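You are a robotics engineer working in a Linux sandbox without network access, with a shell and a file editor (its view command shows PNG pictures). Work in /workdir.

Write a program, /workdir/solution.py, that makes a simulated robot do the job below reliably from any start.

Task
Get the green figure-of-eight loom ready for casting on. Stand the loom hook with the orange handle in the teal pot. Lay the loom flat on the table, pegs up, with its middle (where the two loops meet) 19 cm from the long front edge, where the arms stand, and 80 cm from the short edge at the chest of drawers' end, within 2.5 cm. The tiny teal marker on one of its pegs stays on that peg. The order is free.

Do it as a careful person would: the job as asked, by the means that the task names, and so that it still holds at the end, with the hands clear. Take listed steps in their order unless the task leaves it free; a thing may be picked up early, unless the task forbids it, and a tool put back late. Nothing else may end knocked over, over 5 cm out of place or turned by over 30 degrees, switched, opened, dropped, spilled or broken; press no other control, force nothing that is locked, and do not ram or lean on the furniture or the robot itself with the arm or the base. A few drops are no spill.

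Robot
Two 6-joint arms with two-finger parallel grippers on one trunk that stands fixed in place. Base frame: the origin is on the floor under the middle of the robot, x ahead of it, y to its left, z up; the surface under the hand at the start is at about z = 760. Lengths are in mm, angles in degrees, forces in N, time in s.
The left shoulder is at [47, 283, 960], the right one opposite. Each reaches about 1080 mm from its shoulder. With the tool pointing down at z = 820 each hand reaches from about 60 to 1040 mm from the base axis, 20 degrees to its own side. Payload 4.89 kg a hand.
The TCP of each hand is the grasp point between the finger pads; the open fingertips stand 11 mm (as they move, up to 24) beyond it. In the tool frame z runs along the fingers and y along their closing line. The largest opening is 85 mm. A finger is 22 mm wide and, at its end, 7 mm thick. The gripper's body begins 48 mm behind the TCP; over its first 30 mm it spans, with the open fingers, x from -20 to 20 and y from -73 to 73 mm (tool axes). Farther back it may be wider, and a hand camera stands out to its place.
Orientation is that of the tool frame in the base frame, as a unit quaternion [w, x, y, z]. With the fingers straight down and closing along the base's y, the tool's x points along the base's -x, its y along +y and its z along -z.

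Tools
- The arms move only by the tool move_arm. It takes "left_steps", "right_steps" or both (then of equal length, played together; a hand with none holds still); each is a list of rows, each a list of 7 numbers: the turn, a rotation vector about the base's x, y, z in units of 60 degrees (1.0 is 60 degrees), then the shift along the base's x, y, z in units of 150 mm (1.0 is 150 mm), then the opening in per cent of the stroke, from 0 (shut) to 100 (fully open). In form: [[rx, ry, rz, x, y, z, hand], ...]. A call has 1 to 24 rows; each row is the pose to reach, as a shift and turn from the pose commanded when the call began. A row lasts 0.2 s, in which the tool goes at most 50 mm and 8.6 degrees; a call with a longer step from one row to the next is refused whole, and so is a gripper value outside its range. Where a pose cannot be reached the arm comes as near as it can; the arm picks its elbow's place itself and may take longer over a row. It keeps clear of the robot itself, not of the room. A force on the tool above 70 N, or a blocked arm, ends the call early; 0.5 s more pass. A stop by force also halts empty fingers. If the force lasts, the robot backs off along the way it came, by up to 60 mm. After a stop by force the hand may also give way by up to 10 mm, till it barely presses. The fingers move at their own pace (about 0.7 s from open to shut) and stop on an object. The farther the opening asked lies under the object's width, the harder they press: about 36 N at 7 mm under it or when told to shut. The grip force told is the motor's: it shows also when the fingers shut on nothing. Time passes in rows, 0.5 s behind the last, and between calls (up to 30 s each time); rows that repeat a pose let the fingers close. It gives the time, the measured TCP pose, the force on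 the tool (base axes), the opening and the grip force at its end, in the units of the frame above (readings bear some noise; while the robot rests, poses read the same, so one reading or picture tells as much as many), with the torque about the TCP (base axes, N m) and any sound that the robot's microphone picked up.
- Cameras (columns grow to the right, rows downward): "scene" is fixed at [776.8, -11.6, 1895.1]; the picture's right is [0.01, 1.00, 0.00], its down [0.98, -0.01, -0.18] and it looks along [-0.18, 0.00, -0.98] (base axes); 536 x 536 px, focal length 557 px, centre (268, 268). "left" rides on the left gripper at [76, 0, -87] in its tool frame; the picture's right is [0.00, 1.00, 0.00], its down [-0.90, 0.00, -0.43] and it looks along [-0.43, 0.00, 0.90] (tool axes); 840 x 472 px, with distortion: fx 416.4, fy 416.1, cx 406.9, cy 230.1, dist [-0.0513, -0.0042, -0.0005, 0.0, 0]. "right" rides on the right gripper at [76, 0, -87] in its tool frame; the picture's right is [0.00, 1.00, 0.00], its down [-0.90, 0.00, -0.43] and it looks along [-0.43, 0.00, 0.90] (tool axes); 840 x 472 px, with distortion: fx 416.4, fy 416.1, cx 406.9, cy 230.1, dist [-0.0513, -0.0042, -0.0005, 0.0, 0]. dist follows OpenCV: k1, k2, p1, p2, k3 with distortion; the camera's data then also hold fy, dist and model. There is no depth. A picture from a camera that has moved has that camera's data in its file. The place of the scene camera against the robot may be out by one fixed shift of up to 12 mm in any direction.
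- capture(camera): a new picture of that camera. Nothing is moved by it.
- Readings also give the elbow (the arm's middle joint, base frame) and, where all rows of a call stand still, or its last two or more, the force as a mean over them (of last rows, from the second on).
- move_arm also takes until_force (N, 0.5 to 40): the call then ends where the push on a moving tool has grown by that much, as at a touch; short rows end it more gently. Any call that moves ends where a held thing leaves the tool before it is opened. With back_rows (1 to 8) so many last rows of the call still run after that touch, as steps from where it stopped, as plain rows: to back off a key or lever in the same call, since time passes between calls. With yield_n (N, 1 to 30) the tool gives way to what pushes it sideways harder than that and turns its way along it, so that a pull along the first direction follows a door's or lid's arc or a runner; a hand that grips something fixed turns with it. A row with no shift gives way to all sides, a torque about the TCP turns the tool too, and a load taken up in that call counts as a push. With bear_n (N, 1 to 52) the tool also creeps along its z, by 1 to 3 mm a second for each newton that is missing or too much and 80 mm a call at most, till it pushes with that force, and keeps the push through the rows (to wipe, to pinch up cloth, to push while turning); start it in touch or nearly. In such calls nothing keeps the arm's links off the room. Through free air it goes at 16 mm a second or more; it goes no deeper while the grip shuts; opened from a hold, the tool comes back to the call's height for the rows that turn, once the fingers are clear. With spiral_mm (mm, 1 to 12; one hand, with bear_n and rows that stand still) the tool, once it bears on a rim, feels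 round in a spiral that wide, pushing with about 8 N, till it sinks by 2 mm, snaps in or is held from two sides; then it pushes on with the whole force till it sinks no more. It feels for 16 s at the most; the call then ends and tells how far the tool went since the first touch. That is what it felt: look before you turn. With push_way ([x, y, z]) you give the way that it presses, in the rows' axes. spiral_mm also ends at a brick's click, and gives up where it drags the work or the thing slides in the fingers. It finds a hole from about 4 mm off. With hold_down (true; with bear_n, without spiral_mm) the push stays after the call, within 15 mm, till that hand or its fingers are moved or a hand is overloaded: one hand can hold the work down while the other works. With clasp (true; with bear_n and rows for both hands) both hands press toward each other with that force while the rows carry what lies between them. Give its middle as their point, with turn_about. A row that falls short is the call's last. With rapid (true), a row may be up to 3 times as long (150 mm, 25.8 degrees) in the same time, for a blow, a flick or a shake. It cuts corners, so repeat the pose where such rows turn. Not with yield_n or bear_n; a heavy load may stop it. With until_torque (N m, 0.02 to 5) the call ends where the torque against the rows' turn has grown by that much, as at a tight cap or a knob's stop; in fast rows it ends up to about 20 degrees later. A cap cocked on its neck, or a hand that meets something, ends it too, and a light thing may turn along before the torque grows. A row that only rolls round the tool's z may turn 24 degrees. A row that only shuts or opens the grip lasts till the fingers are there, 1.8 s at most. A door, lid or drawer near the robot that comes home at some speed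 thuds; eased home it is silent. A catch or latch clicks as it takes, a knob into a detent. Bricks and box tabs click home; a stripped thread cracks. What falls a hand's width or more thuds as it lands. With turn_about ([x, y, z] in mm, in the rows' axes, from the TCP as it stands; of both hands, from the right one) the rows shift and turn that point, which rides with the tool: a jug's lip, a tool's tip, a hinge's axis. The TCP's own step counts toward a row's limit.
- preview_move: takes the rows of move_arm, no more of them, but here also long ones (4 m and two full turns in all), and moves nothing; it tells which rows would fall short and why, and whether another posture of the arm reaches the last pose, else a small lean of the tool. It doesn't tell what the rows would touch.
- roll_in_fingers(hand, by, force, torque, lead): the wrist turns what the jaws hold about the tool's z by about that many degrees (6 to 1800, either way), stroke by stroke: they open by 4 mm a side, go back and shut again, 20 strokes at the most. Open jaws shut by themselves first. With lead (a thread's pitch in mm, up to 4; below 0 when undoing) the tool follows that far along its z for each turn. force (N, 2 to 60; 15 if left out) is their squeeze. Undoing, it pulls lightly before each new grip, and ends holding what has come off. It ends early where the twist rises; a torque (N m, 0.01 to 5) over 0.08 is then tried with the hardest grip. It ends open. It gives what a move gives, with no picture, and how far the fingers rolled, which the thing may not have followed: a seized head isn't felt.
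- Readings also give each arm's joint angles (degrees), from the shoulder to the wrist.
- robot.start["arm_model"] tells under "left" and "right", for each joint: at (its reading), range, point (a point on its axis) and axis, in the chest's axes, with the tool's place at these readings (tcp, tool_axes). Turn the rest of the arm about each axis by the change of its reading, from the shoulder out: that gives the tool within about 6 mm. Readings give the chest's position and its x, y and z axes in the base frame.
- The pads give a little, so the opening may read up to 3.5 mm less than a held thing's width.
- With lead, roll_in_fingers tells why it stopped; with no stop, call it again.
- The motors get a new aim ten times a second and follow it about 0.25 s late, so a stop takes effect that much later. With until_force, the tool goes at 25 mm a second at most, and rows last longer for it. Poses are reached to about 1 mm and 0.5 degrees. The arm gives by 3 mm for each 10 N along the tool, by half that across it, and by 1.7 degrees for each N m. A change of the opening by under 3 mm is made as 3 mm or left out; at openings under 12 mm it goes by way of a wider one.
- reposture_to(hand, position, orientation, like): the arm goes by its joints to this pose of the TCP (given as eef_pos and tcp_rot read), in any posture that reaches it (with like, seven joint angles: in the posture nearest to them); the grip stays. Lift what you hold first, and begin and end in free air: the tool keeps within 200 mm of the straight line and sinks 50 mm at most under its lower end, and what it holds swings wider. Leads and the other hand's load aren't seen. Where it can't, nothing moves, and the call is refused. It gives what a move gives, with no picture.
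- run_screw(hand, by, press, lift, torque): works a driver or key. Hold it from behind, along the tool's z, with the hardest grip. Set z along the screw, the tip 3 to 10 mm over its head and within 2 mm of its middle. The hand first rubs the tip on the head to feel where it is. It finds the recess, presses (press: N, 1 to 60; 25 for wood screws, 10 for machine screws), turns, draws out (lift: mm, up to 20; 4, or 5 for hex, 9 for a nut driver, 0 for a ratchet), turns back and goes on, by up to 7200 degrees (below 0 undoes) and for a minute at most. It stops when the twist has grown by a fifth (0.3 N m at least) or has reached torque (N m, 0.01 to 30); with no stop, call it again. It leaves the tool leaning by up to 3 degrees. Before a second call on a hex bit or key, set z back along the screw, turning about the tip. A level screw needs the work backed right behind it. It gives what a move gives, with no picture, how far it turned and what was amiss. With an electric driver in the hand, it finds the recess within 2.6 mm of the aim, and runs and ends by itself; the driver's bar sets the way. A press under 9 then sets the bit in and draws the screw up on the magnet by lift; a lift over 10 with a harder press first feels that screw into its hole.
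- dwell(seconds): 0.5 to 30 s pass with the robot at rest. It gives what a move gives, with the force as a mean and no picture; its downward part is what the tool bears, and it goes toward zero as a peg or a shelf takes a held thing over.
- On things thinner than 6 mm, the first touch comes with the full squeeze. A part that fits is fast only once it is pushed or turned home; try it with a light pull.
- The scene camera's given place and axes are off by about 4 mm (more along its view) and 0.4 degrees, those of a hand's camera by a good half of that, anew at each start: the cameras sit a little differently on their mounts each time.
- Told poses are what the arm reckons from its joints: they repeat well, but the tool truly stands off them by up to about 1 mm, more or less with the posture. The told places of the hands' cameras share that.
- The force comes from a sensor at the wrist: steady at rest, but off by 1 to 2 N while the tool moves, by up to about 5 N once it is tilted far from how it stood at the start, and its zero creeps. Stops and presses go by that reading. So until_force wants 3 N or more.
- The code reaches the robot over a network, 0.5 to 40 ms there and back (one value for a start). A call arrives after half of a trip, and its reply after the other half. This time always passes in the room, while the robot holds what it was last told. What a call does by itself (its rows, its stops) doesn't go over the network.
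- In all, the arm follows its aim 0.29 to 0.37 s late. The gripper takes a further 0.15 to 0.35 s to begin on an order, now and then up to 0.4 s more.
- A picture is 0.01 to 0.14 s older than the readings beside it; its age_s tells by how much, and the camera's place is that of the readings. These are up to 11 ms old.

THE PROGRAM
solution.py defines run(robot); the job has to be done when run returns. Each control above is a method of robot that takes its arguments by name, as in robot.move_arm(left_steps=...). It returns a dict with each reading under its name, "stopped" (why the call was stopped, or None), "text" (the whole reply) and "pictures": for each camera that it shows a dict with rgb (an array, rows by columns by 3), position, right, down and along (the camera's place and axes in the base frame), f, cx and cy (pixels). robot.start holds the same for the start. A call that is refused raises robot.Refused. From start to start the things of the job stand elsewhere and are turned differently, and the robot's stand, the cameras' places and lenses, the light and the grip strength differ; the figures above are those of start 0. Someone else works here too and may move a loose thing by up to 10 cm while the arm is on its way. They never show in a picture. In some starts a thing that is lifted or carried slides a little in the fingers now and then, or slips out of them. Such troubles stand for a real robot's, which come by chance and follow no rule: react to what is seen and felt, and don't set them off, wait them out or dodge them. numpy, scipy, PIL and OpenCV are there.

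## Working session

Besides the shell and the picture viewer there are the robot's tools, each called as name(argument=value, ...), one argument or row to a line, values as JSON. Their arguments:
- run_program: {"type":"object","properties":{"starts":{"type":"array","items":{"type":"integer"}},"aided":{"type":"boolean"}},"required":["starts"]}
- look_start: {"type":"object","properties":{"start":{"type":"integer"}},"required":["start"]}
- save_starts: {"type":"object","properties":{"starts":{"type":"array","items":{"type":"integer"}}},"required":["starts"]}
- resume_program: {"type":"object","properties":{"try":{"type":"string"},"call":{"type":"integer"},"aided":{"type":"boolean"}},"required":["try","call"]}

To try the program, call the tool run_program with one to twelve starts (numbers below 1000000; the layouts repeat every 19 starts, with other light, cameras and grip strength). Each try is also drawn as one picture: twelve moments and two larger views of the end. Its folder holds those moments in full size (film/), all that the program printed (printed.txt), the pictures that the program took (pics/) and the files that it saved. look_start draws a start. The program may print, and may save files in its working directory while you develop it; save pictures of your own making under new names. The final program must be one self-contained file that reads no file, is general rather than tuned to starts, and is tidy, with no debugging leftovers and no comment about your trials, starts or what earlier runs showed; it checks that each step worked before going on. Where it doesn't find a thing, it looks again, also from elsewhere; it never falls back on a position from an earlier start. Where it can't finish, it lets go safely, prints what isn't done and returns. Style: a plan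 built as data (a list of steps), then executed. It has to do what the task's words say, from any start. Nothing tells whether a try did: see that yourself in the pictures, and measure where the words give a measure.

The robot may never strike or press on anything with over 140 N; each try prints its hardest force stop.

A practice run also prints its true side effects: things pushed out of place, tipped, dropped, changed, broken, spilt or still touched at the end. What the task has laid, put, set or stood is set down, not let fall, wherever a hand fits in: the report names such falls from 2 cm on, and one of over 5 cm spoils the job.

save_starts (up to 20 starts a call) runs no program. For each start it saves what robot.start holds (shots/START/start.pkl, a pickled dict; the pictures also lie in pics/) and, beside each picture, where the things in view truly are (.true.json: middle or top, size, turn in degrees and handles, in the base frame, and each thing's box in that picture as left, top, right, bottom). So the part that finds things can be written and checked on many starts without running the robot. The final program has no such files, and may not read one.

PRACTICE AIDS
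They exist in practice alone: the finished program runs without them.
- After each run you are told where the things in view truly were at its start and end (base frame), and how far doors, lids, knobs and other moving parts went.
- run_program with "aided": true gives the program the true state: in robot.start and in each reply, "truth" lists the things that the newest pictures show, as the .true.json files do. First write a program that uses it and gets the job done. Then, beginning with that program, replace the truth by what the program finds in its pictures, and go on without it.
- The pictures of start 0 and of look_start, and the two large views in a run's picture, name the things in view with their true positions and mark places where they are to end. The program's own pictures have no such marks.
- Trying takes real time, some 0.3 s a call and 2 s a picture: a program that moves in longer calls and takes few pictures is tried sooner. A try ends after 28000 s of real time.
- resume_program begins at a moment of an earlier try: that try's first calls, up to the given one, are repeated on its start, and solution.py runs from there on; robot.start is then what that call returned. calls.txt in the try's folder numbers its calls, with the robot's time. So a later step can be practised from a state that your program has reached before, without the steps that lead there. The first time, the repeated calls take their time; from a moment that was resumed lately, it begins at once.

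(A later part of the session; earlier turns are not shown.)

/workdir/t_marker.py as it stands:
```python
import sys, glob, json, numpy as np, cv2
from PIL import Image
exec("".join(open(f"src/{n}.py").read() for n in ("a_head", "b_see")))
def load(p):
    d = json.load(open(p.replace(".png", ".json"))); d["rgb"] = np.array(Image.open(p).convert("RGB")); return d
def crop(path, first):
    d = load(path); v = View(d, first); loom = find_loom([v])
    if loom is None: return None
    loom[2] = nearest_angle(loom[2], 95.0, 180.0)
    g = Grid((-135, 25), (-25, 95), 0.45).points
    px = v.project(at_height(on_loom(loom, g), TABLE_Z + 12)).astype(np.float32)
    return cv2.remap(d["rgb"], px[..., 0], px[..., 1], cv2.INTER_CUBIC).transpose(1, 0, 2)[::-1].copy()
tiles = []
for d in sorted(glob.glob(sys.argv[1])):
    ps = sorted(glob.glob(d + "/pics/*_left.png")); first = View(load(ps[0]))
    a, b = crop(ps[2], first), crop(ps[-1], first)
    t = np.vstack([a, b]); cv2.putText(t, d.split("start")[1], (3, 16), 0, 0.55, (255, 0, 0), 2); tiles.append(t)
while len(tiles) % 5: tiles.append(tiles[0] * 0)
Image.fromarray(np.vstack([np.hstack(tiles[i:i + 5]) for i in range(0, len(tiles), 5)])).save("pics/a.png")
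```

run_program(
  starts=[2001,2002,2003,2004,2005,2006,2007,2008,2009,2010],
)

```text
start 2001: the program ran to its end; ended at 188 s after 106 calls; force stops 0; side effects: none; picture: runs/027_start2001/film.png
truly, at the start (base frame, mm): loom hook middle [830.0, 136.0, 766.0], turned -90.0 degrees; hook pot middle [515.0, -230.0, 808.0], turned 101.0 degrees; serpentine knitting loom middle [742.0, 99.0, 777.0], turned -90.0 degrees; craft table front top [440.0, 100.0, 760.0], turned -90.0 degrees; knitted swatch middle [693.0, -363.0, 765.0], its own corners [[590.0, -268.0, 765.0], [592.0, -455.0, 765.0], [790.0, -453.0, 765.0], [787.0, -266.0, 765.0]], 100% lying open; ring stitch marker middle [685.0, -228.0, 761.0], turned -30.0 degrees; ring stitch marker middle [640.0, -222.0, 761.0], turned -60.0 degrees; ring stitch marker middle [595.0, -235.0, 761.0], turned -90.0 degrees; coil stitch marker middle [605.0, -184.0, 761.0], turned -90.0 degrees; oval stitch marker middle [604.0, -183.0, 761.0], turned -93.0 degrees; spot key middle [865.0, -229.0, 773.0], slid to -0.0 (shut 0.0, open 1.0); lamp key middle [872.0, -208.0, 773.0], slid to -0.0 (shut 0.0, open 1.0); lamp remote middle [873.0, -203.0, 766.0], turned -110.0 degrees; yarn scale middle [700.0, -585.0, 769.0], turned -90.0 degrees; yarn cake middle [905.0, -560.0, 788.0], turned 145.0 degrees; coil stitch marker middle [688.0, 15.0, 772.0], turned -90.0 degrees
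truly, at the end (base frame, mm): loom hook middle [523.0, -248.0, 830.0], turned -76.0 degrees; hook pot middle [515.0, -230.0, 808.0], turned 101.0 degrees; serpentine knitting loom middle [499.0, 102.0, 777.0], turned -117.0 degrees; craft table front top [440.0, 100.0, 760.0], turned -90.0 degrees; yarn scale tare button middle [614.0, -640.0, 779.0], slid to -0.0 (shut 0.0, open 2.0)
truly, parts that move: spot key slides from 0 (shut) to 1 (open) mm: -0 at the start, -0 to -0 on the way, -0 at the end; lamp key slides from 0 (shut) to 1 (open) mm: -0 at the start, -0 to -0 on the way, -0 at the end; yarn scale tare button slides from 0 (shut) to 2 (open) mm: -0 at the start, -0 to -0 on the way, -0 at the end; reset key slides from 0 (shut) to 1 (open) mm: -0 at the start, -0 to -0 on the way, -0 at the end; count key slides from 0 (shut) to 1 (open) mm: -0 at the start, -0 to -0 on the way, -0 at the end
lay the loom in its place: a move was stopped: stopped in row 7 (left hand): the held thing left the tool; the commanded pose is now the measured one
lay the loom in its place: a move was stopped: stopped in row 10 (left hand): the held thing left the tool; the commanded pose is now the measured one
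Done.

start 2002: the program ran to its end; ended at 260 s after 161 calls; force stops 0; side effects: none; picture: runs/027_start2002/film.png
truly, at the start (base frame, mm): loom hook middle [830.0, 186.0, 766.0], turned -90.0 degrees; hook pot middle [374.0, -194.0, 808.0], turned -43.0 degrees; serpentine knitting loom middle [742.0, 149.0, 777.0], turned -90.0 degrees; craft table front top [440.0, 150.0, 760.0], turned -90.0 degrees; ring stitch marker middle [595.0, -185.0, 761.0], turned -90.0 degrees; coil stitch marker middle [605.0, -134.0, 761.0], turned -90.0 degrees; oval stitch marker middle [604.0, -133.0, 761.0], turned -93.0 degrees; ring stitch marker middle [640.0, -172.0, 761.0], turned -60.0 degrees; ring stitch marker middle [685.0, -178.0, 761.0], turned -30.0 degrees; knitted swatch middle [693.0, -313.0, 765.0], its own corners [[590.0, -218.0, 765.0], [592.0, -405.0, 765.0], [790.0, -403.0, 765.0], [787.0, -216.0, 765.0]], 100% lying open
truly, at the end (base frame, mm): loom hook middle [385.0, -210.0, 829.0], turned -85.0 degrees; hook pot middle [375.0, -193.0, 808.0], turned -44.0 degrees; serpentine knitting loom middle [503.0, 155.0, 777.0], turned -107.0 degrees; craft table front top [440.0, 150.0, 760.0], turned -90.0 degrees; yarn scale tare button middle [614.0, -590.0, 779.0], slid to -0.0 (shut 0.0, open 2.0); reset key middle [635.0, 611.0, 777.0], slid to -0.0 (shut 0.0, open 1.0)
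truly, parts that move: yarn scale tare button slides from 0 (shut) to 2 (open) mm: -0 at the start, -0 to -0 on the way, -0 at the end; count key slides from 0 (shut) to 1 (open) mm: -0 at the start, -0 to -0 on the way, -0 at the end; spot key slides from 0 (shut) to 1 (open) mm: -0 at the start, -0 to -0 on the way, -0 at the end; lamp key slides from 0 (shut) to 1 (open) mm: -0 at the start, -0 to -0 on the way, -0 at the end; reset key slides from 0 (shut) to 1 (open) mm: -0 at the start, -0 to -0 on the way, -0 at the end
lay the loom in its place: a move was stopped: stopped in row 7 (right hand): the held thing left the tool; the commanded pose is now the measured one
stand the hook in the pot: a move was stopped: stopped in row 20 (left hand): the held thing left the tool; the commanded pose is now the measured one
Done.

start 2003: the program ran to its end; ended at 124 s after 72 calls; force stops 0; side effects: none; picture: runs/027_start2003/film.png
truly, at the start (base frame, mm): loom hook middle [830.0, 136.0, 766.0], turned -90.0 degrees; hook pot middle [396.0, -354.0, 808.0], turned 119.0 degrees; serpentine knitting loom middle [742.0, 99.0, 777.0], turned -90.0 degrees; craft table front top [440.0, 100.0, 760.0], turned -90.0 degrees; ring stitch marker middle [595.0, -235.0, 761.0], turned -90.0 degrees; ring stitch marker middle [640.0, -222.0, 761.0], turned -60.0 degrees; ring stitch marker middle [685.0, -228.0, 761.0], turned -30.0 degrees; knitted swatch middle [693.0, -363.0, 765.0], its own corners [[590.0, -268.0, 765.0], [592.0, -455.0, 765.0], [790.0, -453.0, 765.0], [787.0, -266.0, 765.0]], 100% lying open; coil stitch marker middle [605.0, -184.0, 761.0], turned -90.0 degrees; oval stitch marker middle [604.0, -183.0, 761.0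], turned -93.0 degrees; yarn needle middle [658.0, 505.0, 762.0], turned 6.0 degrees; reset key middle [635.0, 561.0, 777.0], slid to -0.0 (shut 0.0, open 1.0); spot key middle [865.0, -229.0, 773.0], slid to -0.0 (shut 0.0, open 1.0); count key middle [650.0, 578.0, 777.0], slid to -0.0 (shut 0.0, open 1.0); row counter middle [660.0, 570.0, 768.0], turned -97.0 degrees; lamp key middle [872.0, -208.0, 773.0], slid to -0.0 (shut 0.0, open 1.0)
truly, at the end (base frame, mm): loom hook middle [398.0, -373.0, 829.0], turned -83.0 degrees; hook pot middle [396.0, -354.0, 808.0], turned 119.0 degrees; serpentine knitting loom middle [501.0, 102.0, 777.0], turned -107.0 degrees; craft table front top [440.0, 100.0, 760.0], turned -90.0 degrees; yarn scale tare button middle [614.0, -640.0, 779.0], slid to -0.0 (shut 0.0, open 2.0)
truly, parts that move: reset key slides from 0 (shut) to 1 (open) mm: -0 at the start, -0 to -0 on the way, -0 at the end; spot key slides from 0 (shut) to 1 (open) mm: -0 at the start, -0 to -0 on the way, -0 at the end; count key slides from 0 (shut) to 1 (open) mm: -0 at the start, -0 to -0 on the way, -0 at the end; lamp key slides from 0 (shut) to 1 (open) mm: -0 at the start, -0 to -0 on the way, -0 at the end; yarn scale tare button slides from 0 (shut) to 2 (open) mm: -0 at the start, -0 to -0 on the way, -0 at the end
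Done.

start 2004: the program ran to its end; ended at 122 s after 70 calls; force stops 0; side effects: none; picture: runs/027_start2004/film.png
truly, at the start (base frame, mm): loom hook middle [880.0, 186.0, 766.0], turned -90.0 degrees; hook pot middle [548.0, -415.0, 808.0], turned 114.0 degrees; serpentine knitting loom middle [792.0, 149.0, 777.0], turned -90.0 degrees; craft table front top [490.0, 150.0, 760.0], turned -90.0 degrees; ring stitch marker middle [645.0, -185.0, 761.0], turned -90.0 degrees; coil stitch marker middle [655.0, -134.0, 761.0], turned -90.0 degrees; oval stitch marker middle [654.0, -133.0, 761.0], turned -93.0 degrees; ring stitch marker middle [690.0, -172.0, 761.0], turned -60.0 degrees; ring stitch marker middle [735.0, -178.0, 761.0], turned -30.0 degrees; knitted swatch middle [743.0, -313.0, 765.0], its own corners [[640.0, -218.0, 765.0], [642.0, -405.0, 765.0], [840.0, -403.0, 765.0], [837.0, -216.0, 765.0]], 100% lying open
truly, at the end (base frame, mm): loom hook middle [552.0, -433.0, 831.0], turned -74.0 degrees; hook pot middle [548.0, -415.0, 808.0], turned 114.0 degrees; serpentine knitting loom middle [549.0, 150.0, 777.0], turned -108.0 degrees; craft table front top [490.0, 150.0, 760.0], turned -90.0 degrees
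truly, parts that move: yarn scale tare button slides from 0 (shut) to 2 (open) mm: -0 at the start, -0 to -0 on the way, -0 at the end; spot key slides from 0 (shut) to 1 (open) mm: -0 at the start, -0 to -0 on the way, -0 at the end; lamp key slides from 0 (shut) to 1 (open) mm: -0 at the start, -0 to -0 on the way, -0 at the end; reset key slides from 0 (shut) to 1 (open) mm: -0 at the start, -0 to -0 on the way, -0 at the end; count key slides from 0 (shut) to 1 (open) mm: -0 at the start, -0 to -0 on the way, -0 at the end
Done.

start 2005: the program ran to its end; ended at 129 s after 74 calls; force stops 0; side effects: none; picture: runs/027_start2005/film.png
truly, at the start (base frame, mm): loom hook middle [780.0, 136.0, 766.0], turned -90.0 degrees; hook pot middle [358.0, -439.0, 808.0], turned -104.0 degrees; serpentine knitting loom middle [692.0, 99.0, 777.0], turned -90.0 degrees; craft table front top [390.0, 100.0, 760.0], turned -90.0 degrees; ring stitch marker middle [545.0, -235.0, 761.0], turned -90.0 degrees; ring stitch marker middle [590.0, -222.0, 761.0], turned -60.0 degrees; ring stitch marker middle [635.0, -228.0, 761.0], turned -30.0 degrees; coil stitch marker middle [555.0, -183.0, 761.0], turned -90.0 degrees; oval stitch marker middle [554.0, -183.0, 761.0], turned -93.0 degrees; knitted swatch middle [643.0, -363.0, 765.0], its own corners [[540.0, -268.0, 765.0], [542.0, -455.0, 765.0], [740.0, -453.0, 765.0], [737.0, -266.0, 765.0]], 100% lying open; spot key middle [815.0, -229.0, 773.0], slid to -0.0 (shut 0.0, open 1.0); lamp key middle [822.0, -208.0, 773.0], slid to -0.0 (shut 0.0, open 1.0)
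truly, at the end (base frame, mm): loom hook middle [357.0, -458.0, 829.0], turned -92.0 degrees; hook pot middle [358.0, -439.0, 808.0], turned -104.0 degrees; serpentine knitting loom middle [453.0, 103.0, 777.0], turned -108.0 degrees; craft table front top [390.0, 100.0, 760.0], turned -90.0 degrees; yarn scale tare button middle [564.0, -640.0, 779.0], slid to -0.0 (shut 0.0, open 2.0); reset key middle [585.0, 561.0, 777.0], slid to -0.0 (shut 0.0, open 1.0); count key middle [600.0, 578.0, 777.0], slid to -0.0 (shut 0.0, open 1.0); row counter middle [610.0, 570.0, 768.0], turned -97.0 degrees
truly, parts that move: spot key slides from 0 (shut) to 1 (open) mm: -0 at the start, -0 to -0 on the way, -0 at the end; lamp key slides from 0 (shut) to 1 (open) mm: -0 at the start, -0 to -0 on the way, -0 at the end; yarn scale tare button slides from 0 (shut) to 2 (open) mm: -0 at the start, -0 to -0 on the way, -0 at the end; reset key slides from 0 (shut) to 1 (open) mm: -0 at the start, -0 to -0 on the way, -0 at the end; count key slides from 0 (shut) to 1 (open) mm: -0 at the start, -0 to -0 on the way, -0 at the end
Done.

start 2006: the program ran to its end; ended at 129 s after 75 calls; force stops 0; side effects: none; picture: runs/027_start2006/film.png
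truly, at the start (base frame, mm): loom hook middle [780.0, 186.0, 766.0], turned -90.0 degrees; hook pot middle [384.0, -410.0, 808.0], turned 159.0 degrees; serpentine knitting loom middle [692.0, 150.0, 777.0], turned -90.0 degrees; craft table front top [390.0, 150.0, 760.0], turned -90.0 degrees; ring stitch marker middle [545.0, -185.0, 761.0], turned -90.0 degrees; coil stitch marker middle [555.0, -133.0, 761.0], turned -90.0 degrees; oval stitch marker middle [554.0, -133.0, 761.0], turned -93.0 degrees; ring stitch marker middle [590.0, -172.0, 761.0], turned -60.0 degrees; ring stitch marker middle [635.0, -178.0, 761.0], turned -30.0 degrees; knitted swatch middle [644.0, -313.0, 765.0], its own corners [[540.0, -218.0, 765.0], [542.0, -405.0, 765.0], [740.0, -403.0, 765.0], [737.0, -216.0, 765.0]], 100% lying open; yarn needle middle [608.0, 555.0, 762.0], turned 6.0 degrees
truly, at the end (base frame, mm): loom hook middle [388.0, -429.0, 830.0], turned -88.0 degrees; hook pot middle [384.0, -410.0, 808.0], turned 159.0 degrees; serpentine knitting loom middle [449.0, 147.0, 777.0], turned -107.0 degrees; craft table front top [390.0, 150.0, 760.0], turned -90.0 degrees; yarn scale tare button middle [564.0, -590.0, 779.0], slid to -0.0 (shut 0.0, open 2.0); reset key middle [585.0, 612.0, 777.0], slid to -0.0 (shut 0.0, open 1.0); count key middle [600.0, 628.0, 777.0], slid to -0.0 (shut 0.0, open 1.0); row counter middle [610.0, 620.0, 768.0], turned -97.0 degrees
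truly, parts that move: yarn scale tare button slides from 0 (shut) to 2 (open) mm: -0 at the start, -0 to -0 on the way, -0 at the end; spot key slides from 0 (shut) to 1 (open) mm: -0 at the start, -0 to -0 on the way, -0 at the end; lamp key slides from 0 (shut) to 1 (open) mm: -0 at the start, -0 to -0 on the way, -0 at the end; reset key slides from 0 (shut) to 1 (open) mm: -0 at the start, -0 to -0 on the way, -0 at the end; count key slides from 0 (shut) to 1 (open) mm: -0 at the start, -0 to -0 on the way, -0 at the end
Done.

start 2007: the program ran to its end; ended at 145 s after 90 calls; force stops 0; side effects: none; picture: runs/027_start2007/film.png
truly, at the start (base frame, mm): loom hook middle [830.0, 186.0, 766.0], turned -90.0 degrees; hook pot middle [406.0, -241.0, 808.0], turned 42.0 degrees; serpentine knitting loom middle [742.0, 150.0, 777.0], turned -90.0 degrees; craft table front top [440.0, 150.0, 760.0], turned -90.0 degrees; ring stitch marker middle [595.0, -185.0, 761.0], turned -90.0 degrees; coil stitch marker middle [605.0, -133.0, 761.0], turned -90.0 degrees; oval stitch marker middle [604.0, -133.0, 761.0], turned -93.0 degrees; ring stitch marker middle [640.0, -172.0, 761.0], turned -60.0 degrees; ring stitch marker middle [685.0, -178.0, 761.0], turned -30.0 degrees; knitted swatch middle [694.0, -313.0, 765.0], its own corners [[590.0, -218.0, 765.0], [592.0, -405.0, 765.0], [790.0, -403.0, 765.0], [787.0, -216.0, 765.0]], 100% lying open
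truly, at the end (base frame, mm): loom hook middle [408.0, -260.0, 830.0], turned -82.0 degrees; hook pot middle [406.0, -241.0, 808.0], turned 42.0 degrees; serpentine knitting loom middle [500.0, 149.0, 777.0], turned -108.0 degrees; craft table front top [440.0, 150.0, 760.0], turned -90.0 degrees; yarn scale tare button middle [614.0, -590.0, 779.0], slid to -0.0 (shut 0.0, open 2.0); reset key middle [635.0, 612.0, 777.0], slid to -0.0 (shut 0.0, open 1.0)
truly, parts that move: yarn scale tare button slides from 0 (shut) to 2 (open) mm: -0 at the start, -0 to -0 on the way, -0 at the end; spot key slides from 0 (shut) to 1 (open) mm: -0 at the start, -0 to -0 on the way, -0 at the end; lamp key slides from 0 (shut) to 1 (open) mm: -0 at the start, -0 to -0 on the way, -0 at the end; reset key slides from 0 (shut) to 1 (open) mm: -0 at the start, -0 to -0 on the way, -0 at the end; count key slides from 0 (shut) to 1 (open) mm: -0 at the start, -0 to -0 on the way, -0 at the end
lay the loom in its place: a move was stopped: stopped in row 5 (right hand): the held thing left the tool; the commanded pose is now the measured one
Done.

start 2008: the program ran to its end; ended at 130 s after 75 calls; force stops 0; side effects: none; picture: runs/027_start2008/film.png
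truly, at the start (base frame, mm): loom hook middle [830.0, 136.0, 766.0], turned -90.0 degrees; hook pot middle [362.0, -343.0, 808.0], turned 171.0 degrees; serpentine knitting loom middle [742.0, 100.0, 777.0], turned -90.0 degrees; craft table front top [440.0, 100.0, 760.0], turned -90.0 degrees; coil stitch marker middle [605.0, -183.0, 761.0], turned -90.0 degrees; oval stitch marker middle [604.0, -183.0, 761.0], turned -93.0 degrees; ring stitch marker middle [595.0, -235.0, 761.0], turned -90.0 degrees; ring stitch marker middle [640.0, -222.0, 761.0], turned -60.0 degrees; ring stitch marker middle [685.0, -228.0, 761.0], turned -30.0 degrees; knitted swatch middle [694.0, -363.0, 765.0], its own corners [[590.0, -268.0, 765.0], [592.0, -455.0, 765.0], [790.0, -453.0, 765.0], [787.0, -266.0, 765.0]], 100% lying open
truly, at the end (base frame, mm): loom hook middle [369.0, -364.0, 830.0], turned -94.0 degrees; hook pot middle [362.0, -343.0, 808.0], turned 171.0 degrees; serpentine knitting loom middle [500.0, 93.0, 777.0], turned -107.0 degrees; craft table front top [440.0, 100.0, 760.0], turned -90.0 degrees; yarn scale tare button middle [614.0, -640.0, 779.0], slid to -0.0 (shut 0.0, open 2.0)
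truly, parts that move: yarn scale tare button slides from 0 (shut) to 2 (open) mm: -0 at the start, -0 to -0 on the way, -0 at the end; spot key slides from 0 (shut) to 1 (open) mm: -0 at the start, -0 to -0 on the way, -0 at the end; lamp key slides from 0 (shut) to 1 (open) mm: -0 at the start, -0 to -0 on the way, -0 at the end; reset key slides from 0 (shut) to 1 (open) mm: -0 at the start, -0 to -0 on the way, -0 at the end; count key slides from 0 (shut) to 1 (open) mm: -0 at the start, -0 to -0 on the way, -0 at the end
Done.

start 2009: the program ran to its end; ended at 123 s after 70 calls; force stops 0; side effects: none; picture: runs/027_start2009/film.png
truly, at the start (base frame, mm): loom hook middle [880.0, 186.0, 766.0], turned -90.0 degrees; hook pot middle [515.0, -442.0, 808.0], turned -179.0 degrees; serpentine knitting loom middle [792.0, 149.0, 777.0], turned -90.0 degrees; craft table front top [490.0, 150.0, 760.0], turned -90.0 degrees; ring stitch marker middle [645.0, -185.0, 761.0], turned -90.0 degrees; oval stitch marker middle [654.0, -133.0, 761.0], turned -93.0 degrees; ring stitch marker middle [690.0, -172.0, 761.0], turned -60.0 degrees; knitted swatch middle [743.0, -313.0, 765.0], its own corners [[640.0, -218.0, 765.0], [642.0, -405.0, 765.0], [840.0, -403.0, 765.0], [837.0, -216.0, 765.0]], 100% lying open; ring stitch marker middle [735.0, -178.0, 761.0], turned -30.0 degrees
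truly, at the end (base frame, mm): loom hook middle [522.0, -460.0, 830.0], turned -67.0 degrees; hook pot middle [515.0, -442.0, 808.0], turned -179.0 degrees; serpentine knitting loom middle [548.0, 152.0, 777.0], turned -108.0 degrees; craft table front top [490.0, 150.0, 760.0], turned -90.0 degrees
truly, parts that move: yarn scale tare button slides from 0 (shut) to 2 (open) mm: -0 at the start, -0 to -0 on the way, -0 at the end; spot key slides from 0 (shut) to 1 (open) mm: -0 at the start, -0 to -0 on the way, -0 at the end; lamp key slides from 0 (shut) to 1 (open) mm: -0 at the start, -0 to -0 on the way, -0 at the end; reset key slides from 0 (shut) to 1 (open) mm: -0 at the start, -0 to -0 on the way, -0 at the end; count key slides from 0 (shut) to 1 (open) mm: -0 at the start, -0 to -0 on the way, -0 at the end
Done.

start 2010: the program ran to its end; ended at 187 s after 110 calls; force stops 0; side effects: none; picture: runs/027_start2010/film.png
truly, at the start (base frame, mm): loom hook middle [830.0, 136.0, 766.0], turned -90.0 degrees; hook pot middle [470.0, -482.0, 808.0], turned -105.0 degrees; serpentine knitting loom middle [742.0, 99.0, 777.0], turned -90.0 degrees; craft table front top [440.0, 100.0, 760.0], turned -90.0 degrees; ring stitch marker middle [595.0, -235.0, 761.0], turned -90.0 degrees; coil stitch marker middle [605.0, -184.0, 761.0], turned -90.0 degrees; oval stitch marker middle [604.0, -183.0, 761.0], turned -93.0 degrees; ring stitch marker middle [640.0, -222.0, 761.0], turned -60.0 degrees; ring stitch marker middle [685.0, -228.0, 761.0], turned -30.0 degrees; knitted swatch middle [693.0, -363.0, 765.0], its own corners [[590.0, -268.0, 765.0], [592.0, -455.0, 765.0], [790.0, -453.0, 765.0], [787.0, -266.0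, 765.0]], 100% lying open; spot key middle [865.0, -229.0, 773.0], slid to -0.0 (shut 0.0, open 1.0)
truly, at the end (base frame, mm): loom hook middle [473.0, -502.0, 830.0], turned -85.0 degrees; hook pot middle [470.0, -482.0, 808.0], turned -105.0 degrees; serpentine knitting loom middle [502.0, 99.0, 777.0], turned -108.0 degrees; craft table front top [440.0, 100.0, 760.0], turned -90.0 degrees; yarn scale tare button middle [614.0, -640.0, 779.0], slid to -0.0 (shut 0.0, open 2.0)
truly, parts that move: spot key slides from 0 (shut) to 1 (open) mm: -0 at the start, -0 to -0 on the way, -0 at the end; yarn scale tare button slides from 0 (shut) to 2 (open) mm: -0 at the start, -0 to -0 on the way, -0 at the end; lamp key slides from 0 (shut) to 1 (open) mm: -0 at the start, -0 to -0 on the way, -0 at the end; reset key slides from 0 (shut) to 1 (open) mm: -0 at the start, -0 to -0 on the way, -0 at the end; count key slides from 0 (shut) to 1 (open) mm: -0 at the start, -0 to -0 on the way, -0 at the end
lay the loom in its place: a move was stopped: stopped in row 11 (left hand): the held thing left the tool; the commanded pose is now the measured one
lay the loom in its place: a move was stopped: stopped in row 9 (left hand): the held thing left the tool; the commanded pose is now the measured one
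Done.
```

```bash
cd /workdir && python3 t_marker.py "runs/027_*" && sed -n 330,720p solution.py
```

```text
    rise = ends[:, 2] - HANDLE_Z
    plausible = abs(np.linalg.norm(ends[1] - ends[0]) - HANDLE_LENGTH) < 8.0 and -10.0 < rise.min() <= rise.max() < 45.0
    return ends if plausible and rise.mean() > 4.0 else handle


def find_pot(view):
    """The middle of the teal pot's rim, or None."""
    grid = Grid(*WORK_AREA, 2.0)
    rim_plane = at_height(grid.points, RIM_Z)
    light = view.sample(view.light, rim_plane)
    teal = np.nan_to_num(view.sample(view.teal(), rim_plane))
    radius = np.linalg.norm(Grid((-50, -50), (51, 51), 2.0).points, axis=-1)

    def ring_mean(image, low, high):
        kernel = ((radius >= low) & (radius <= high)).astype(np.float32)
        return cv2.filter2D(image, -1, kernel / kernel.sum())

    light = np.where(np.isfinite(light), light, np.median(view.light) - 0.5).astype(np.float32)
    darkness = ring_mean(light, 41, 47) - ring_mean(light, 25, 33)
    middle, score = grid.peak(np.clip(darkness, 0.0, None) * ring_mean(teal, 25, 38) ** 2)
    if score < 0.1:
        return None

    spokes = heading(np.arange(0.0, 360.0, 6.0)).T
    near = Grid(middle - 12.0, middle + 12.1, 0.5)
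    patch = Grid(middle - 56.0, middle + 56.0, 0.5)
    light = view.sample(view.light, at_height(patch.points, RIM_Z))

    def rise(at):
        outer, inner = (patch.read(light, near.points[:, :, None] + r * spokes) for r in (at + 1.2, at - 1.2))
        return np.sqrt(abs(np.nan_to_num(outer - inner))).mean(axis=-1)

    middle, sharpness = near.peak(rise(POT_OUTER) + rise(POT_INNER))
    return middle if sharpness > 0.5 else None


def clearance_map(views, grid, loom):
    """The distance from each cell to the nearest thing on the table other than the loom."""
    things = np.zeros(grid.points.shape[:2], bool)
    for view in views:
        usual = cv2.medianBlur((view.light * 40).astype(np.uint8), 21) / 40.0
        odd = (abs(view.light - usual) > 0.2) | (np.hypot(view.red, view.yellow) > 0.2)
        odd |= view.light < np.median(view.light) - 1.2
        odd &= ~ndimage.binary_dilation(view.green(), iterations=5)
        things |= view.sample(odd, at_height(grid.points, TABLE_Z)) > 0.5
    own = np.zeros(things.shape, np.uint8)
    track = ((on_loom(loom, TRACK) - grid.low) / grid.step)[:, ::-1].round().astype(np.int32)
    cv2.polylines(own, [track], False, 1, int((TRACK_WIDTH + 18.0) / grid.step))
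    labels, _ = ndimage.label(things & (own == 0))
    things = (labels > 0) & (np.bincount(labels.ravel())[labels] > 8)
    return ndimage.distance_transform_edt(~things) * grid.step


# ---------------------------------------------------------------- moving

class Arms:
    """Both arms, moved through poses instead of relative rows."""

    def __init__(self, robot):
        self.robot, self.state = robot, robot.start
        self.first_views = {hand: first_view(robot.start, hand) for hand in HANDS}
        self.opening = dict.fromkeys(HANDS, OPEN)
        self.winding = dict.fromkeys(HANDS, 0.0)

    def base(self, hand):
        return np.array(self.robot.start["arm_model"][hand]["point"][0][:2])

    def width(self, hand):
        return self.state[hand + "_width"]

    def turn(self, hand):
        return Rotation.from_quat(np.roll(self.state[hand + "_tcp_rot"], -1))

    def pose(self, hand):
        _, closing, fingers = self.turn(hand).as_matrix().T
        yaw = nearest_angle(azimuth(closing) - 90.0, self.winding[hand])
        pitch = np.degrees(np.arctan2(-fingers[:2] @ heading(yaw), -fingers[2]))
        return np.array([*self.state[hand + "_eef_pos"], yaw, pitch])

    def wrist_yaw(self, hand, yaw, place):
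        """The same yaw, counted so that it lies within the wrist's range at this place."""
        return nearest_angle(yaw, azimuth(place[:2] - self.base(hand)))

    def look(self, hand):
        return View(self.robot.capture(camera=hand)["pictures"][hand], self.first_views[hand])

    def rows(self, hand, poses):
        here, back = self.pose(hand)[:3], self.turn(hand).inv()
        rows, last = [], np.zeros(3)
        for pose in poses:
            turn = (tool_turn(*pose[3:]) * back).as_rotvec(degrees=True)
            if np.linalg.norm(turn - last) > 180.0:
                turn *= 1.0 - 360.0 / max(np.linalg.norm(turn), 1.0)
            rows.append([*(turn / 60.0), *((pose[:3] - here) / 150.0), 100.0 * self.opening[hand] / OPEN])
            last = turn
        return rows

    def between(self, paths, pace, swing):
        """The poses of both hands, row by row, along their waypoints."""
        ways = np.array([[self.pose(hand), *path] for hand, path in paths.items()])
        poses = []
        for start, end in zip(np.moveaxis(ways[:, :-1], 1, 0), np.moveaxis(ways[:, 1:], 1, 0)):
            shift, turn = (np.linalg.norm(part, axis=1).max() for part in np.split(end - start, [3], axis=1))
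            count = max(shift / pace, turn / swing)
            poses.extend(np.linspace(start, end, max(int(np.ceil(count)), 1) + 1)[1:])
        return np.array(poses)

    def follow(self, paths, pace=42.0, swing=7.5, touch=None):
        """Move through the waypoints. With `touch` (N), stop at a contact and tell whether there was one."""
        poses = self.between(paths, pace, swing)
        guard = {} if touch is None else {"until_force": touch}
        for first in range(0, len(poses), 22):
            part = dict(zip(paths, np.moveaxis(poses[first:first + 22], 1, 0)))
            self.state = self.robot.move_arm(**{hand + "_steps": self.rows(hand, part[hand]) for hand in part}, **guard)
            self.winding.update({hand: part[hand][len(part[hand]) // 2, 3] for hand in part})
            stopped = self.state["stopped"]
            if stopped and touch is not None and "as much as was asked" in stopped:
                return True
            if stopped:
                raise Setback(f"a move was stopped: {stopped}")
            if any(np.linalg.norm(self.pose(hand)[:3] - part[hand][-1, :3]) > 12.0 for hand in part):
                raise Setback("an arm fell short of its pose")
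        return False

    def reaches(self, paths):
        poses = self.between(paths, 400.0, 60.0)
        steps = {hand + "_steps": self.rows(hand, poses[:, i]) for i, hand in enumerate(paths)}
        return "every row is in reach" in self.robot.preview_move(**steps)["text"]

    def raised(self, hand, pose, z=TRAVEL_Z):
        """The pose at this height or above, drawn in where the wrist would not reach it up there."""
        z = max(pose[2], z)
        out = pose[:2] + tool_turn(*pose[3:]).apply(WRIST_IN_TOOL)[:2] - self.base(hand)
        excess = max(np.linalg.norm(out) - WRIST_REACH + 0.4 * (z - TRAVEL_Z), 0.0)
        return np.r_[pose[:2] - excess * heading(azimuth(out)), z, pose[3:]]

    def overhead(self, goals):
        """Waypoints to the goals that cross the table above everything on it."""
        return {hand: [self.raised(hand, self.pose(hand)), self.raised(hand, goal), goal]
                for hand, goal in goals.items()}

    def travel(self, **goals):
        self.follow(self.overhead(goals))

    def shift(self, hands, by, **options):
        return self.follow({hand: [self.pose(hand) + np.r_[by, 0.0, 0.0]] for hand in hands}, **options)

    def grip(self, hands, opening):
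        self.opening.update(dict.fromkeys(hands, opening))
        row = [0.0] * 6 + [100.0 * opening / OPEN]
        self.state = self.robot.move_arm(**{hand + "_steps": [row, row] for hand in hands})


def other(hand):
    return HANDS[1 - HANDS.index(hand)]


def parking(hand):
    return np.array([430.0, 660.0 if hand == "left" else -660.0, 1170.0, 0.0, 0.0])


class Job:
    """The arms and what has been found out so far."""

    def __init__(self, robot):
        self.arms = Arms(robot)
        self.inward = self.goal = None
        self.loom = self.loom_place = self.station = self.room = None
        self.pot = self.handle = self.hold = self.put_down = None
        self.view, self.attempt, self.blocked = None, 0, []

    def search(self, what, find, lookouts):
        """Look from one (hand, pose) after another until `find` sees the thing."""
        for hand, pose in lookouts:
            goals = {hand: pose}
            if np.linalg.norm(self.arms.pose(other(hand))[:2] - pose[:2]) < 380.0:
                goals[other(hand)] = parking(other(hand))
            if self.arms.reaches(self.arms.overhead(goals)):
                self.arms.travel(**goals)
                self.view = self.arms.look(hand)
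                found = find(self.view)
                if found is not None:
                    return found
        raise Setback(f"{what} was not seen")

    def lookouts(self, last_seen, height):
        """Poses that look at a place from near by, then poses that cover the table."""
        if last_seen is not None:
            hand = "left" if last_seen[1] > -20.0 else "right"
            for back, side in ((0.25, 0.0), (0.55, 40.0), (0.1, -50.0)):
                eye = np.r_[last_seen[:2] + [-back * height, side], TABLE_Z + height]
                yield hand, camera_pose(eye, 0.0, np.degrees(np.arctan(back)) + 5.0)
        for x, y in ((600.0, 150.0), (480.0, -350.0), (420.0, 150.0), (650.0, -200.0), (600.0, 420.0)):
            yield "left" if y > 0 else "right", camera_pose([x, y, 1220.0], 0.0, 20.0 if x > 500 else 5.0)


# ---------------------------------------------------------------- the table

def measure_table(job):
    """Find the front edge and the short edge, and from them the place for the loom's middle."""
    arms = job.arms
    x, y = [(470.0, -480.0), (380.0, -620.0), (560.0, -400.0), (440.0, -780.0)][job.attempt % 4]
    arms.travel(left=camera_pose([x, 230.0, 1260.0]), right=camera_pose([x, y, 1260.0]))
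    views = [arms.look(hand) for hand in HANDS]
    edge = find_front_edge(views)
    corner = None if edge is None else find_corner(views[1], *edge)
    if corner is None:
        raise Setback("the table's corner was not seen")
    job.inward = edge[1]
    job.goal = corner + FROM_FRONT_EDGE * job.inward + FROM_SHORT_EDGE * turned(job.inward, 90.0)
    job.loom, job.pot = find_loom(views), find_pot(views[1])


def table_measured(job):
    return job.goal is not None


# ---------------------------------------------------------------- the loom

LOOM_OPENING = 68.0
LOOM_RELEASE_OPENING = 62.0
LOOM_LIFT = 16.0
LOOM_BODY = beside_track(-22.0, 0.0, 22.0)
GRIP_STATIONS = ((150, -72), (115, -72), (185, -66), (150, 73), (115, 71))


def loom_in_place(job):
    job.loom = job.search("the loom", lambda view: find_loom([view]), job.lookouts(job.loom, 410.0))
    if job.handle is None:
        job.handle = find_handle(job.view)
    aim = job.goal if job.loom_place is None else job.loom_place[:2]
    return np.linalg.norm(job.loom[:2] - job.goal) < 15.0 and np.linalg.norm(job.loom[:2] - aim) < 8.0


def loom_grips(loom, station, z):
    """Both hands' poses astride the track, at a station and at its opposite."""
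    index = np.argmin(np.linalg.norm(TRACK - station, axis=1))
    places = sorted((on_loom(loom, side * TRACK[index]) for side in (1, -1)), key=lambda place: -place[1])
    yaw = nearest_angle(azimuth(TRACK_NORMALS[index]) + loom[2] + 90.0, -80.0, 180.0)
    return {hand: np.array([*place, z, yaw, 0.0]) for hand, place in zip(HANDS, places)}


def finger_places(grips):
    spots = np.array(list(itertools.product((-10.0, 0.0, 10.0), (-42.0, -36.0, 36.0, 42.0))))
    return np.vstack([pose[:2] + turned(spots, pose[3]) for pose in grips.values()])


def choose_place(job):
    """Turn the loom's place about its middle so that it has room on all sides."""
    arms, along = job.arms, turned(job.inward, 90.0)
    arms.travel(**{hand: camera_pose(at_height(job.goal + reach * along, 1160.0), 0.0, 10.0)
                   for hand, reach in zip(HANDS, (220.0, -260.0))})
    views = [arms.look(hand) for hand in HANDS]
    pots = [pot for pot in map(find_pot, views) if pot is not None]
    job.pot = pots[-1] if pots else job.pot
    grid = Grid(job.goal - 380.0, job.goal + 380.0, 1.0)
    room = clearance_map(views, grid, job.loom)
    room = np.minimum(room, (grid.points - job.goal) @ job.inward + FROM_FRONT_EDGE + 10.0)
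    if job.pot is not None:
        room = np.minimum(room, np.linalg.norm(grid.points - job.pot, axis=-1) - POT_OUTER)
    job.room = lambda loom: grid.read(room, on_loom(loom, LOOM_BODY)).min()
    parallel = nearest_angle(azimuth(along), job.loom[2], 180.0)

    def merit(place):
        clear = job.room(place)
        if job.pot is not None:
            swept = np.vstack([on_loom(pose, LOOM_BODY) for pose in np.linspace(job.loom, place, 8)[1:]])
            gap = np.linalg.norm(swept - job.pot, axis=1).min() - POT_OUTER
            clear = min(clear, gap if gap > 6.0 else 10.0 * gap - 54.0)
        return min(clear, 20.0) - 0.05 * abs(place[2] - parallel) - 1.2 * np.linalg.norm(place[:2] - job.goal)

    nudges = [np.zeros(2), *(8.0 * heading(angle) for angle in range(0, 360, 45))]
    job.loom_place = max((np.r_[job.goal + nudge, parallel + turn] for nudge in nudges for turn in range(-44, 45, 2)),
                         key=merit)
    if merit(job.loom_place) < -30.0:
        raise Setback("the pot stands in the loom's place")


def fingers_fit(job, station, views):
    grid = Grid(job.loom[:2] - 320.0, job.loom[:2] + 320.0, 1.0)
    places = finger_places(loom_grips(job.loom, station, TABLE_Z))
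    return not views or grid.read(clearance_map(views, grid, job.loom), places).min() > 2.0


def choose_station(job, views):
    arms = job.arms
    for station in np.roll(GRIP_STATIONS, -(job.attempt // 3), axis=0):
        grips = loom_grips(job.loom, station, TABLE_Z + 25.0)
        if fingers_fit(job, station, views) and arms.reaches(arms.overhead(grips)):
            return station
    raise Setback("no free grip on the loom is in reach")


def hover_over_loom(job):
    """Bring both hands over the track, and follow the loom if it lies elsewhere by then."""
    arms, views = job.arms, []
    for _ in range(4):
        job.station = choose_station(job, views)
        arms.travel(**loom_grips(job.loom, job.station, TABLE_Z + 125.0))
        views = [arms.look(hand) for hand in HANDS]
        loom = find_loom(views)
        if loom is None:
            raise Setback("the loom was not seen under the hands")
        loom[2] = nearest_angle(loom[2], job.loom[2], 180.0)
        change, job.loom = loom - job.loom, loom
        if np.linalg.norm(change[:2]) < 12.0 and abs(change[2]) < 4.0 and fingers_fit(job, job.station, views):
            return
    raise Setback("the loom did not stay in one place")


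def hands_on_loom(arms):
    return [hand for hand in HANDS if abs(arms.width(hand) - TRACK_WIDTH) < 7.0]


def confirm_loom_held(arms):
    if len(hands_on_loom(arms)) < 2:
        raise Setback("the loom is not in both hands")


def grip_loom(job):
    arms = job.arms
    grips = loom_grips(job.loom, job.station, TABLE_Z + 1.5 + fingertip_reach(TRACK_WIDTH))
    arms.opening = dict.fromkeys(HANDS, LOOM_OPENING)
    arms.follow({hand: [pose + [0, 0, 70, 0, 0], pose + [0, 0, 42, 0, 0]] for hand, pose in grips.items()}, pace=20.0)
    if arms.follow({hand: [pose] for hand, pose in grips.items()}, pace=3.0, touch=6.0):
        raise Setback("a finger came down on something beside the loom")
    job.put_down = set_loom_down
    arms.grip(HANDS, 0.0)
    confirm_loom_held(arms)


def way_for_loom(job):
    """The loom's poses on the way to its place, bowed aside so that it passes over nothing that it could fall on."""
    way = job.loom_place - job.loom
    length = np.linalg.norm(way[:2]) + 3.0 * abs(way[2])
    done = np.linspace(0.0, 1.0, int(length / 12.0) + 3)[:, None]
    bulge = np.sin(np.pi * done) ** 2 * np.r_[turned(way[:2], 90.0), 0.0]
    ways = {bow: job.loom + done * way + bow * bulge for bow in np.linspace(-0.2, 0.2, 11)}
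    return ways[max(ways, key=lambda bow: np.mean([min(job.room(at), 25.0) for at in ways[bow]]) - 5.0 * abs(bow))]


def carry_loom(job):
    """Carry the loom level and low. It rises as it starts off, so that it leaves what leans on it."""
    arms = job.arms
    start = {hand: arms.pose(hand) for hand in HANDS}
    path = {hand: [] for hand in HANDS}
    for count, loom in enumerate(way_for_loom(job)):
        lift, turn = np.clip(5.5 * (count - 1), 0.8, LOOM_LIFT), loom[2] - job.loom[2]
        for hand, pose in start.items():
            place = loom[:2] + turned(pose[:2] - job.loom[:2], turn)
            path[hand].append(np.array([*place, pose[2] + lift, pose[3] + turn, pose[4]]))
    arms.follow(path, pace=15.0)
    confirm_loom_held(arms)
    job.loom = job.loom_place


def set_loom_down(job):
    """Lower the loom till it touches and let go. A hand that has lost the track opens first."""
    arms = job.arms
    holding = hands_on_loom(arms)
    if len(holding) == 1:
        arms.grip([other(holding[0])], LOOM_RELEASE_OPENING)
    if holding:
        height = min(arms.pose(hand)[2] for hand in holding) - TABLE_Z - fingertip_reach(TRACK_WIDTH)
        arms.shift(holding, -max(height - 0.5, 0.0) * UP, pace=1.2, touch=4.0)
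    arms.grip(HANDS, LOOM_RELEASE_OPENING)
    arms.shift(HANDS, 70.0 * UP, pace=15.0)
    arms.grip(HANDS, OPEN)


# ---------------------------------------------------------------- picking up the hook

Hold = namedtuple("Hold", "hand butt tilt picked_at opening yaw_at_pot")
Hold.__doc__ = """A grip on the hook: the handle's butt in the tool frame, the hand's pitch at which the hook is
level, the hand's pose and opening at the table, and its yaw at the pot (None if the grip is no good for the pot)."""

GRIP_FROM_BUTT = 89.0
HOOK_OPENING = 38.0
NARROW_OPENING = 26.0


def hand_outline(opening):
    """Points on the fingers, the gripper's body and the camera, in the tool frame."""
    square = np.array([(u, v) for u, v in itertools.product(np.linspace(-1, 1, 9), repeat=2) if 1 in (abs(u), abs(v))])
    depth, across, along = np.array([(-140, 40, 45), (-80, 38, 66), (-65, 20, 66), (-28, 18, opening / 2 + 33),
                                     (-12, 12, opening / 2 + 13), (23, 11, opening / 2 + 7)], float).T
    gripper = [at_height(square * [np.interp(z, depth, across), np.interp(z, depth, along)], z)
               for z in np.linspace(depth[0], depth[-1], 34)]
    camera = [at_height(square * 24.0, z) + CAMERA_IN_TOOL for z in (-24.0, -4.0, 16.0)]
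    return np.vstack(gripper + camera)
```

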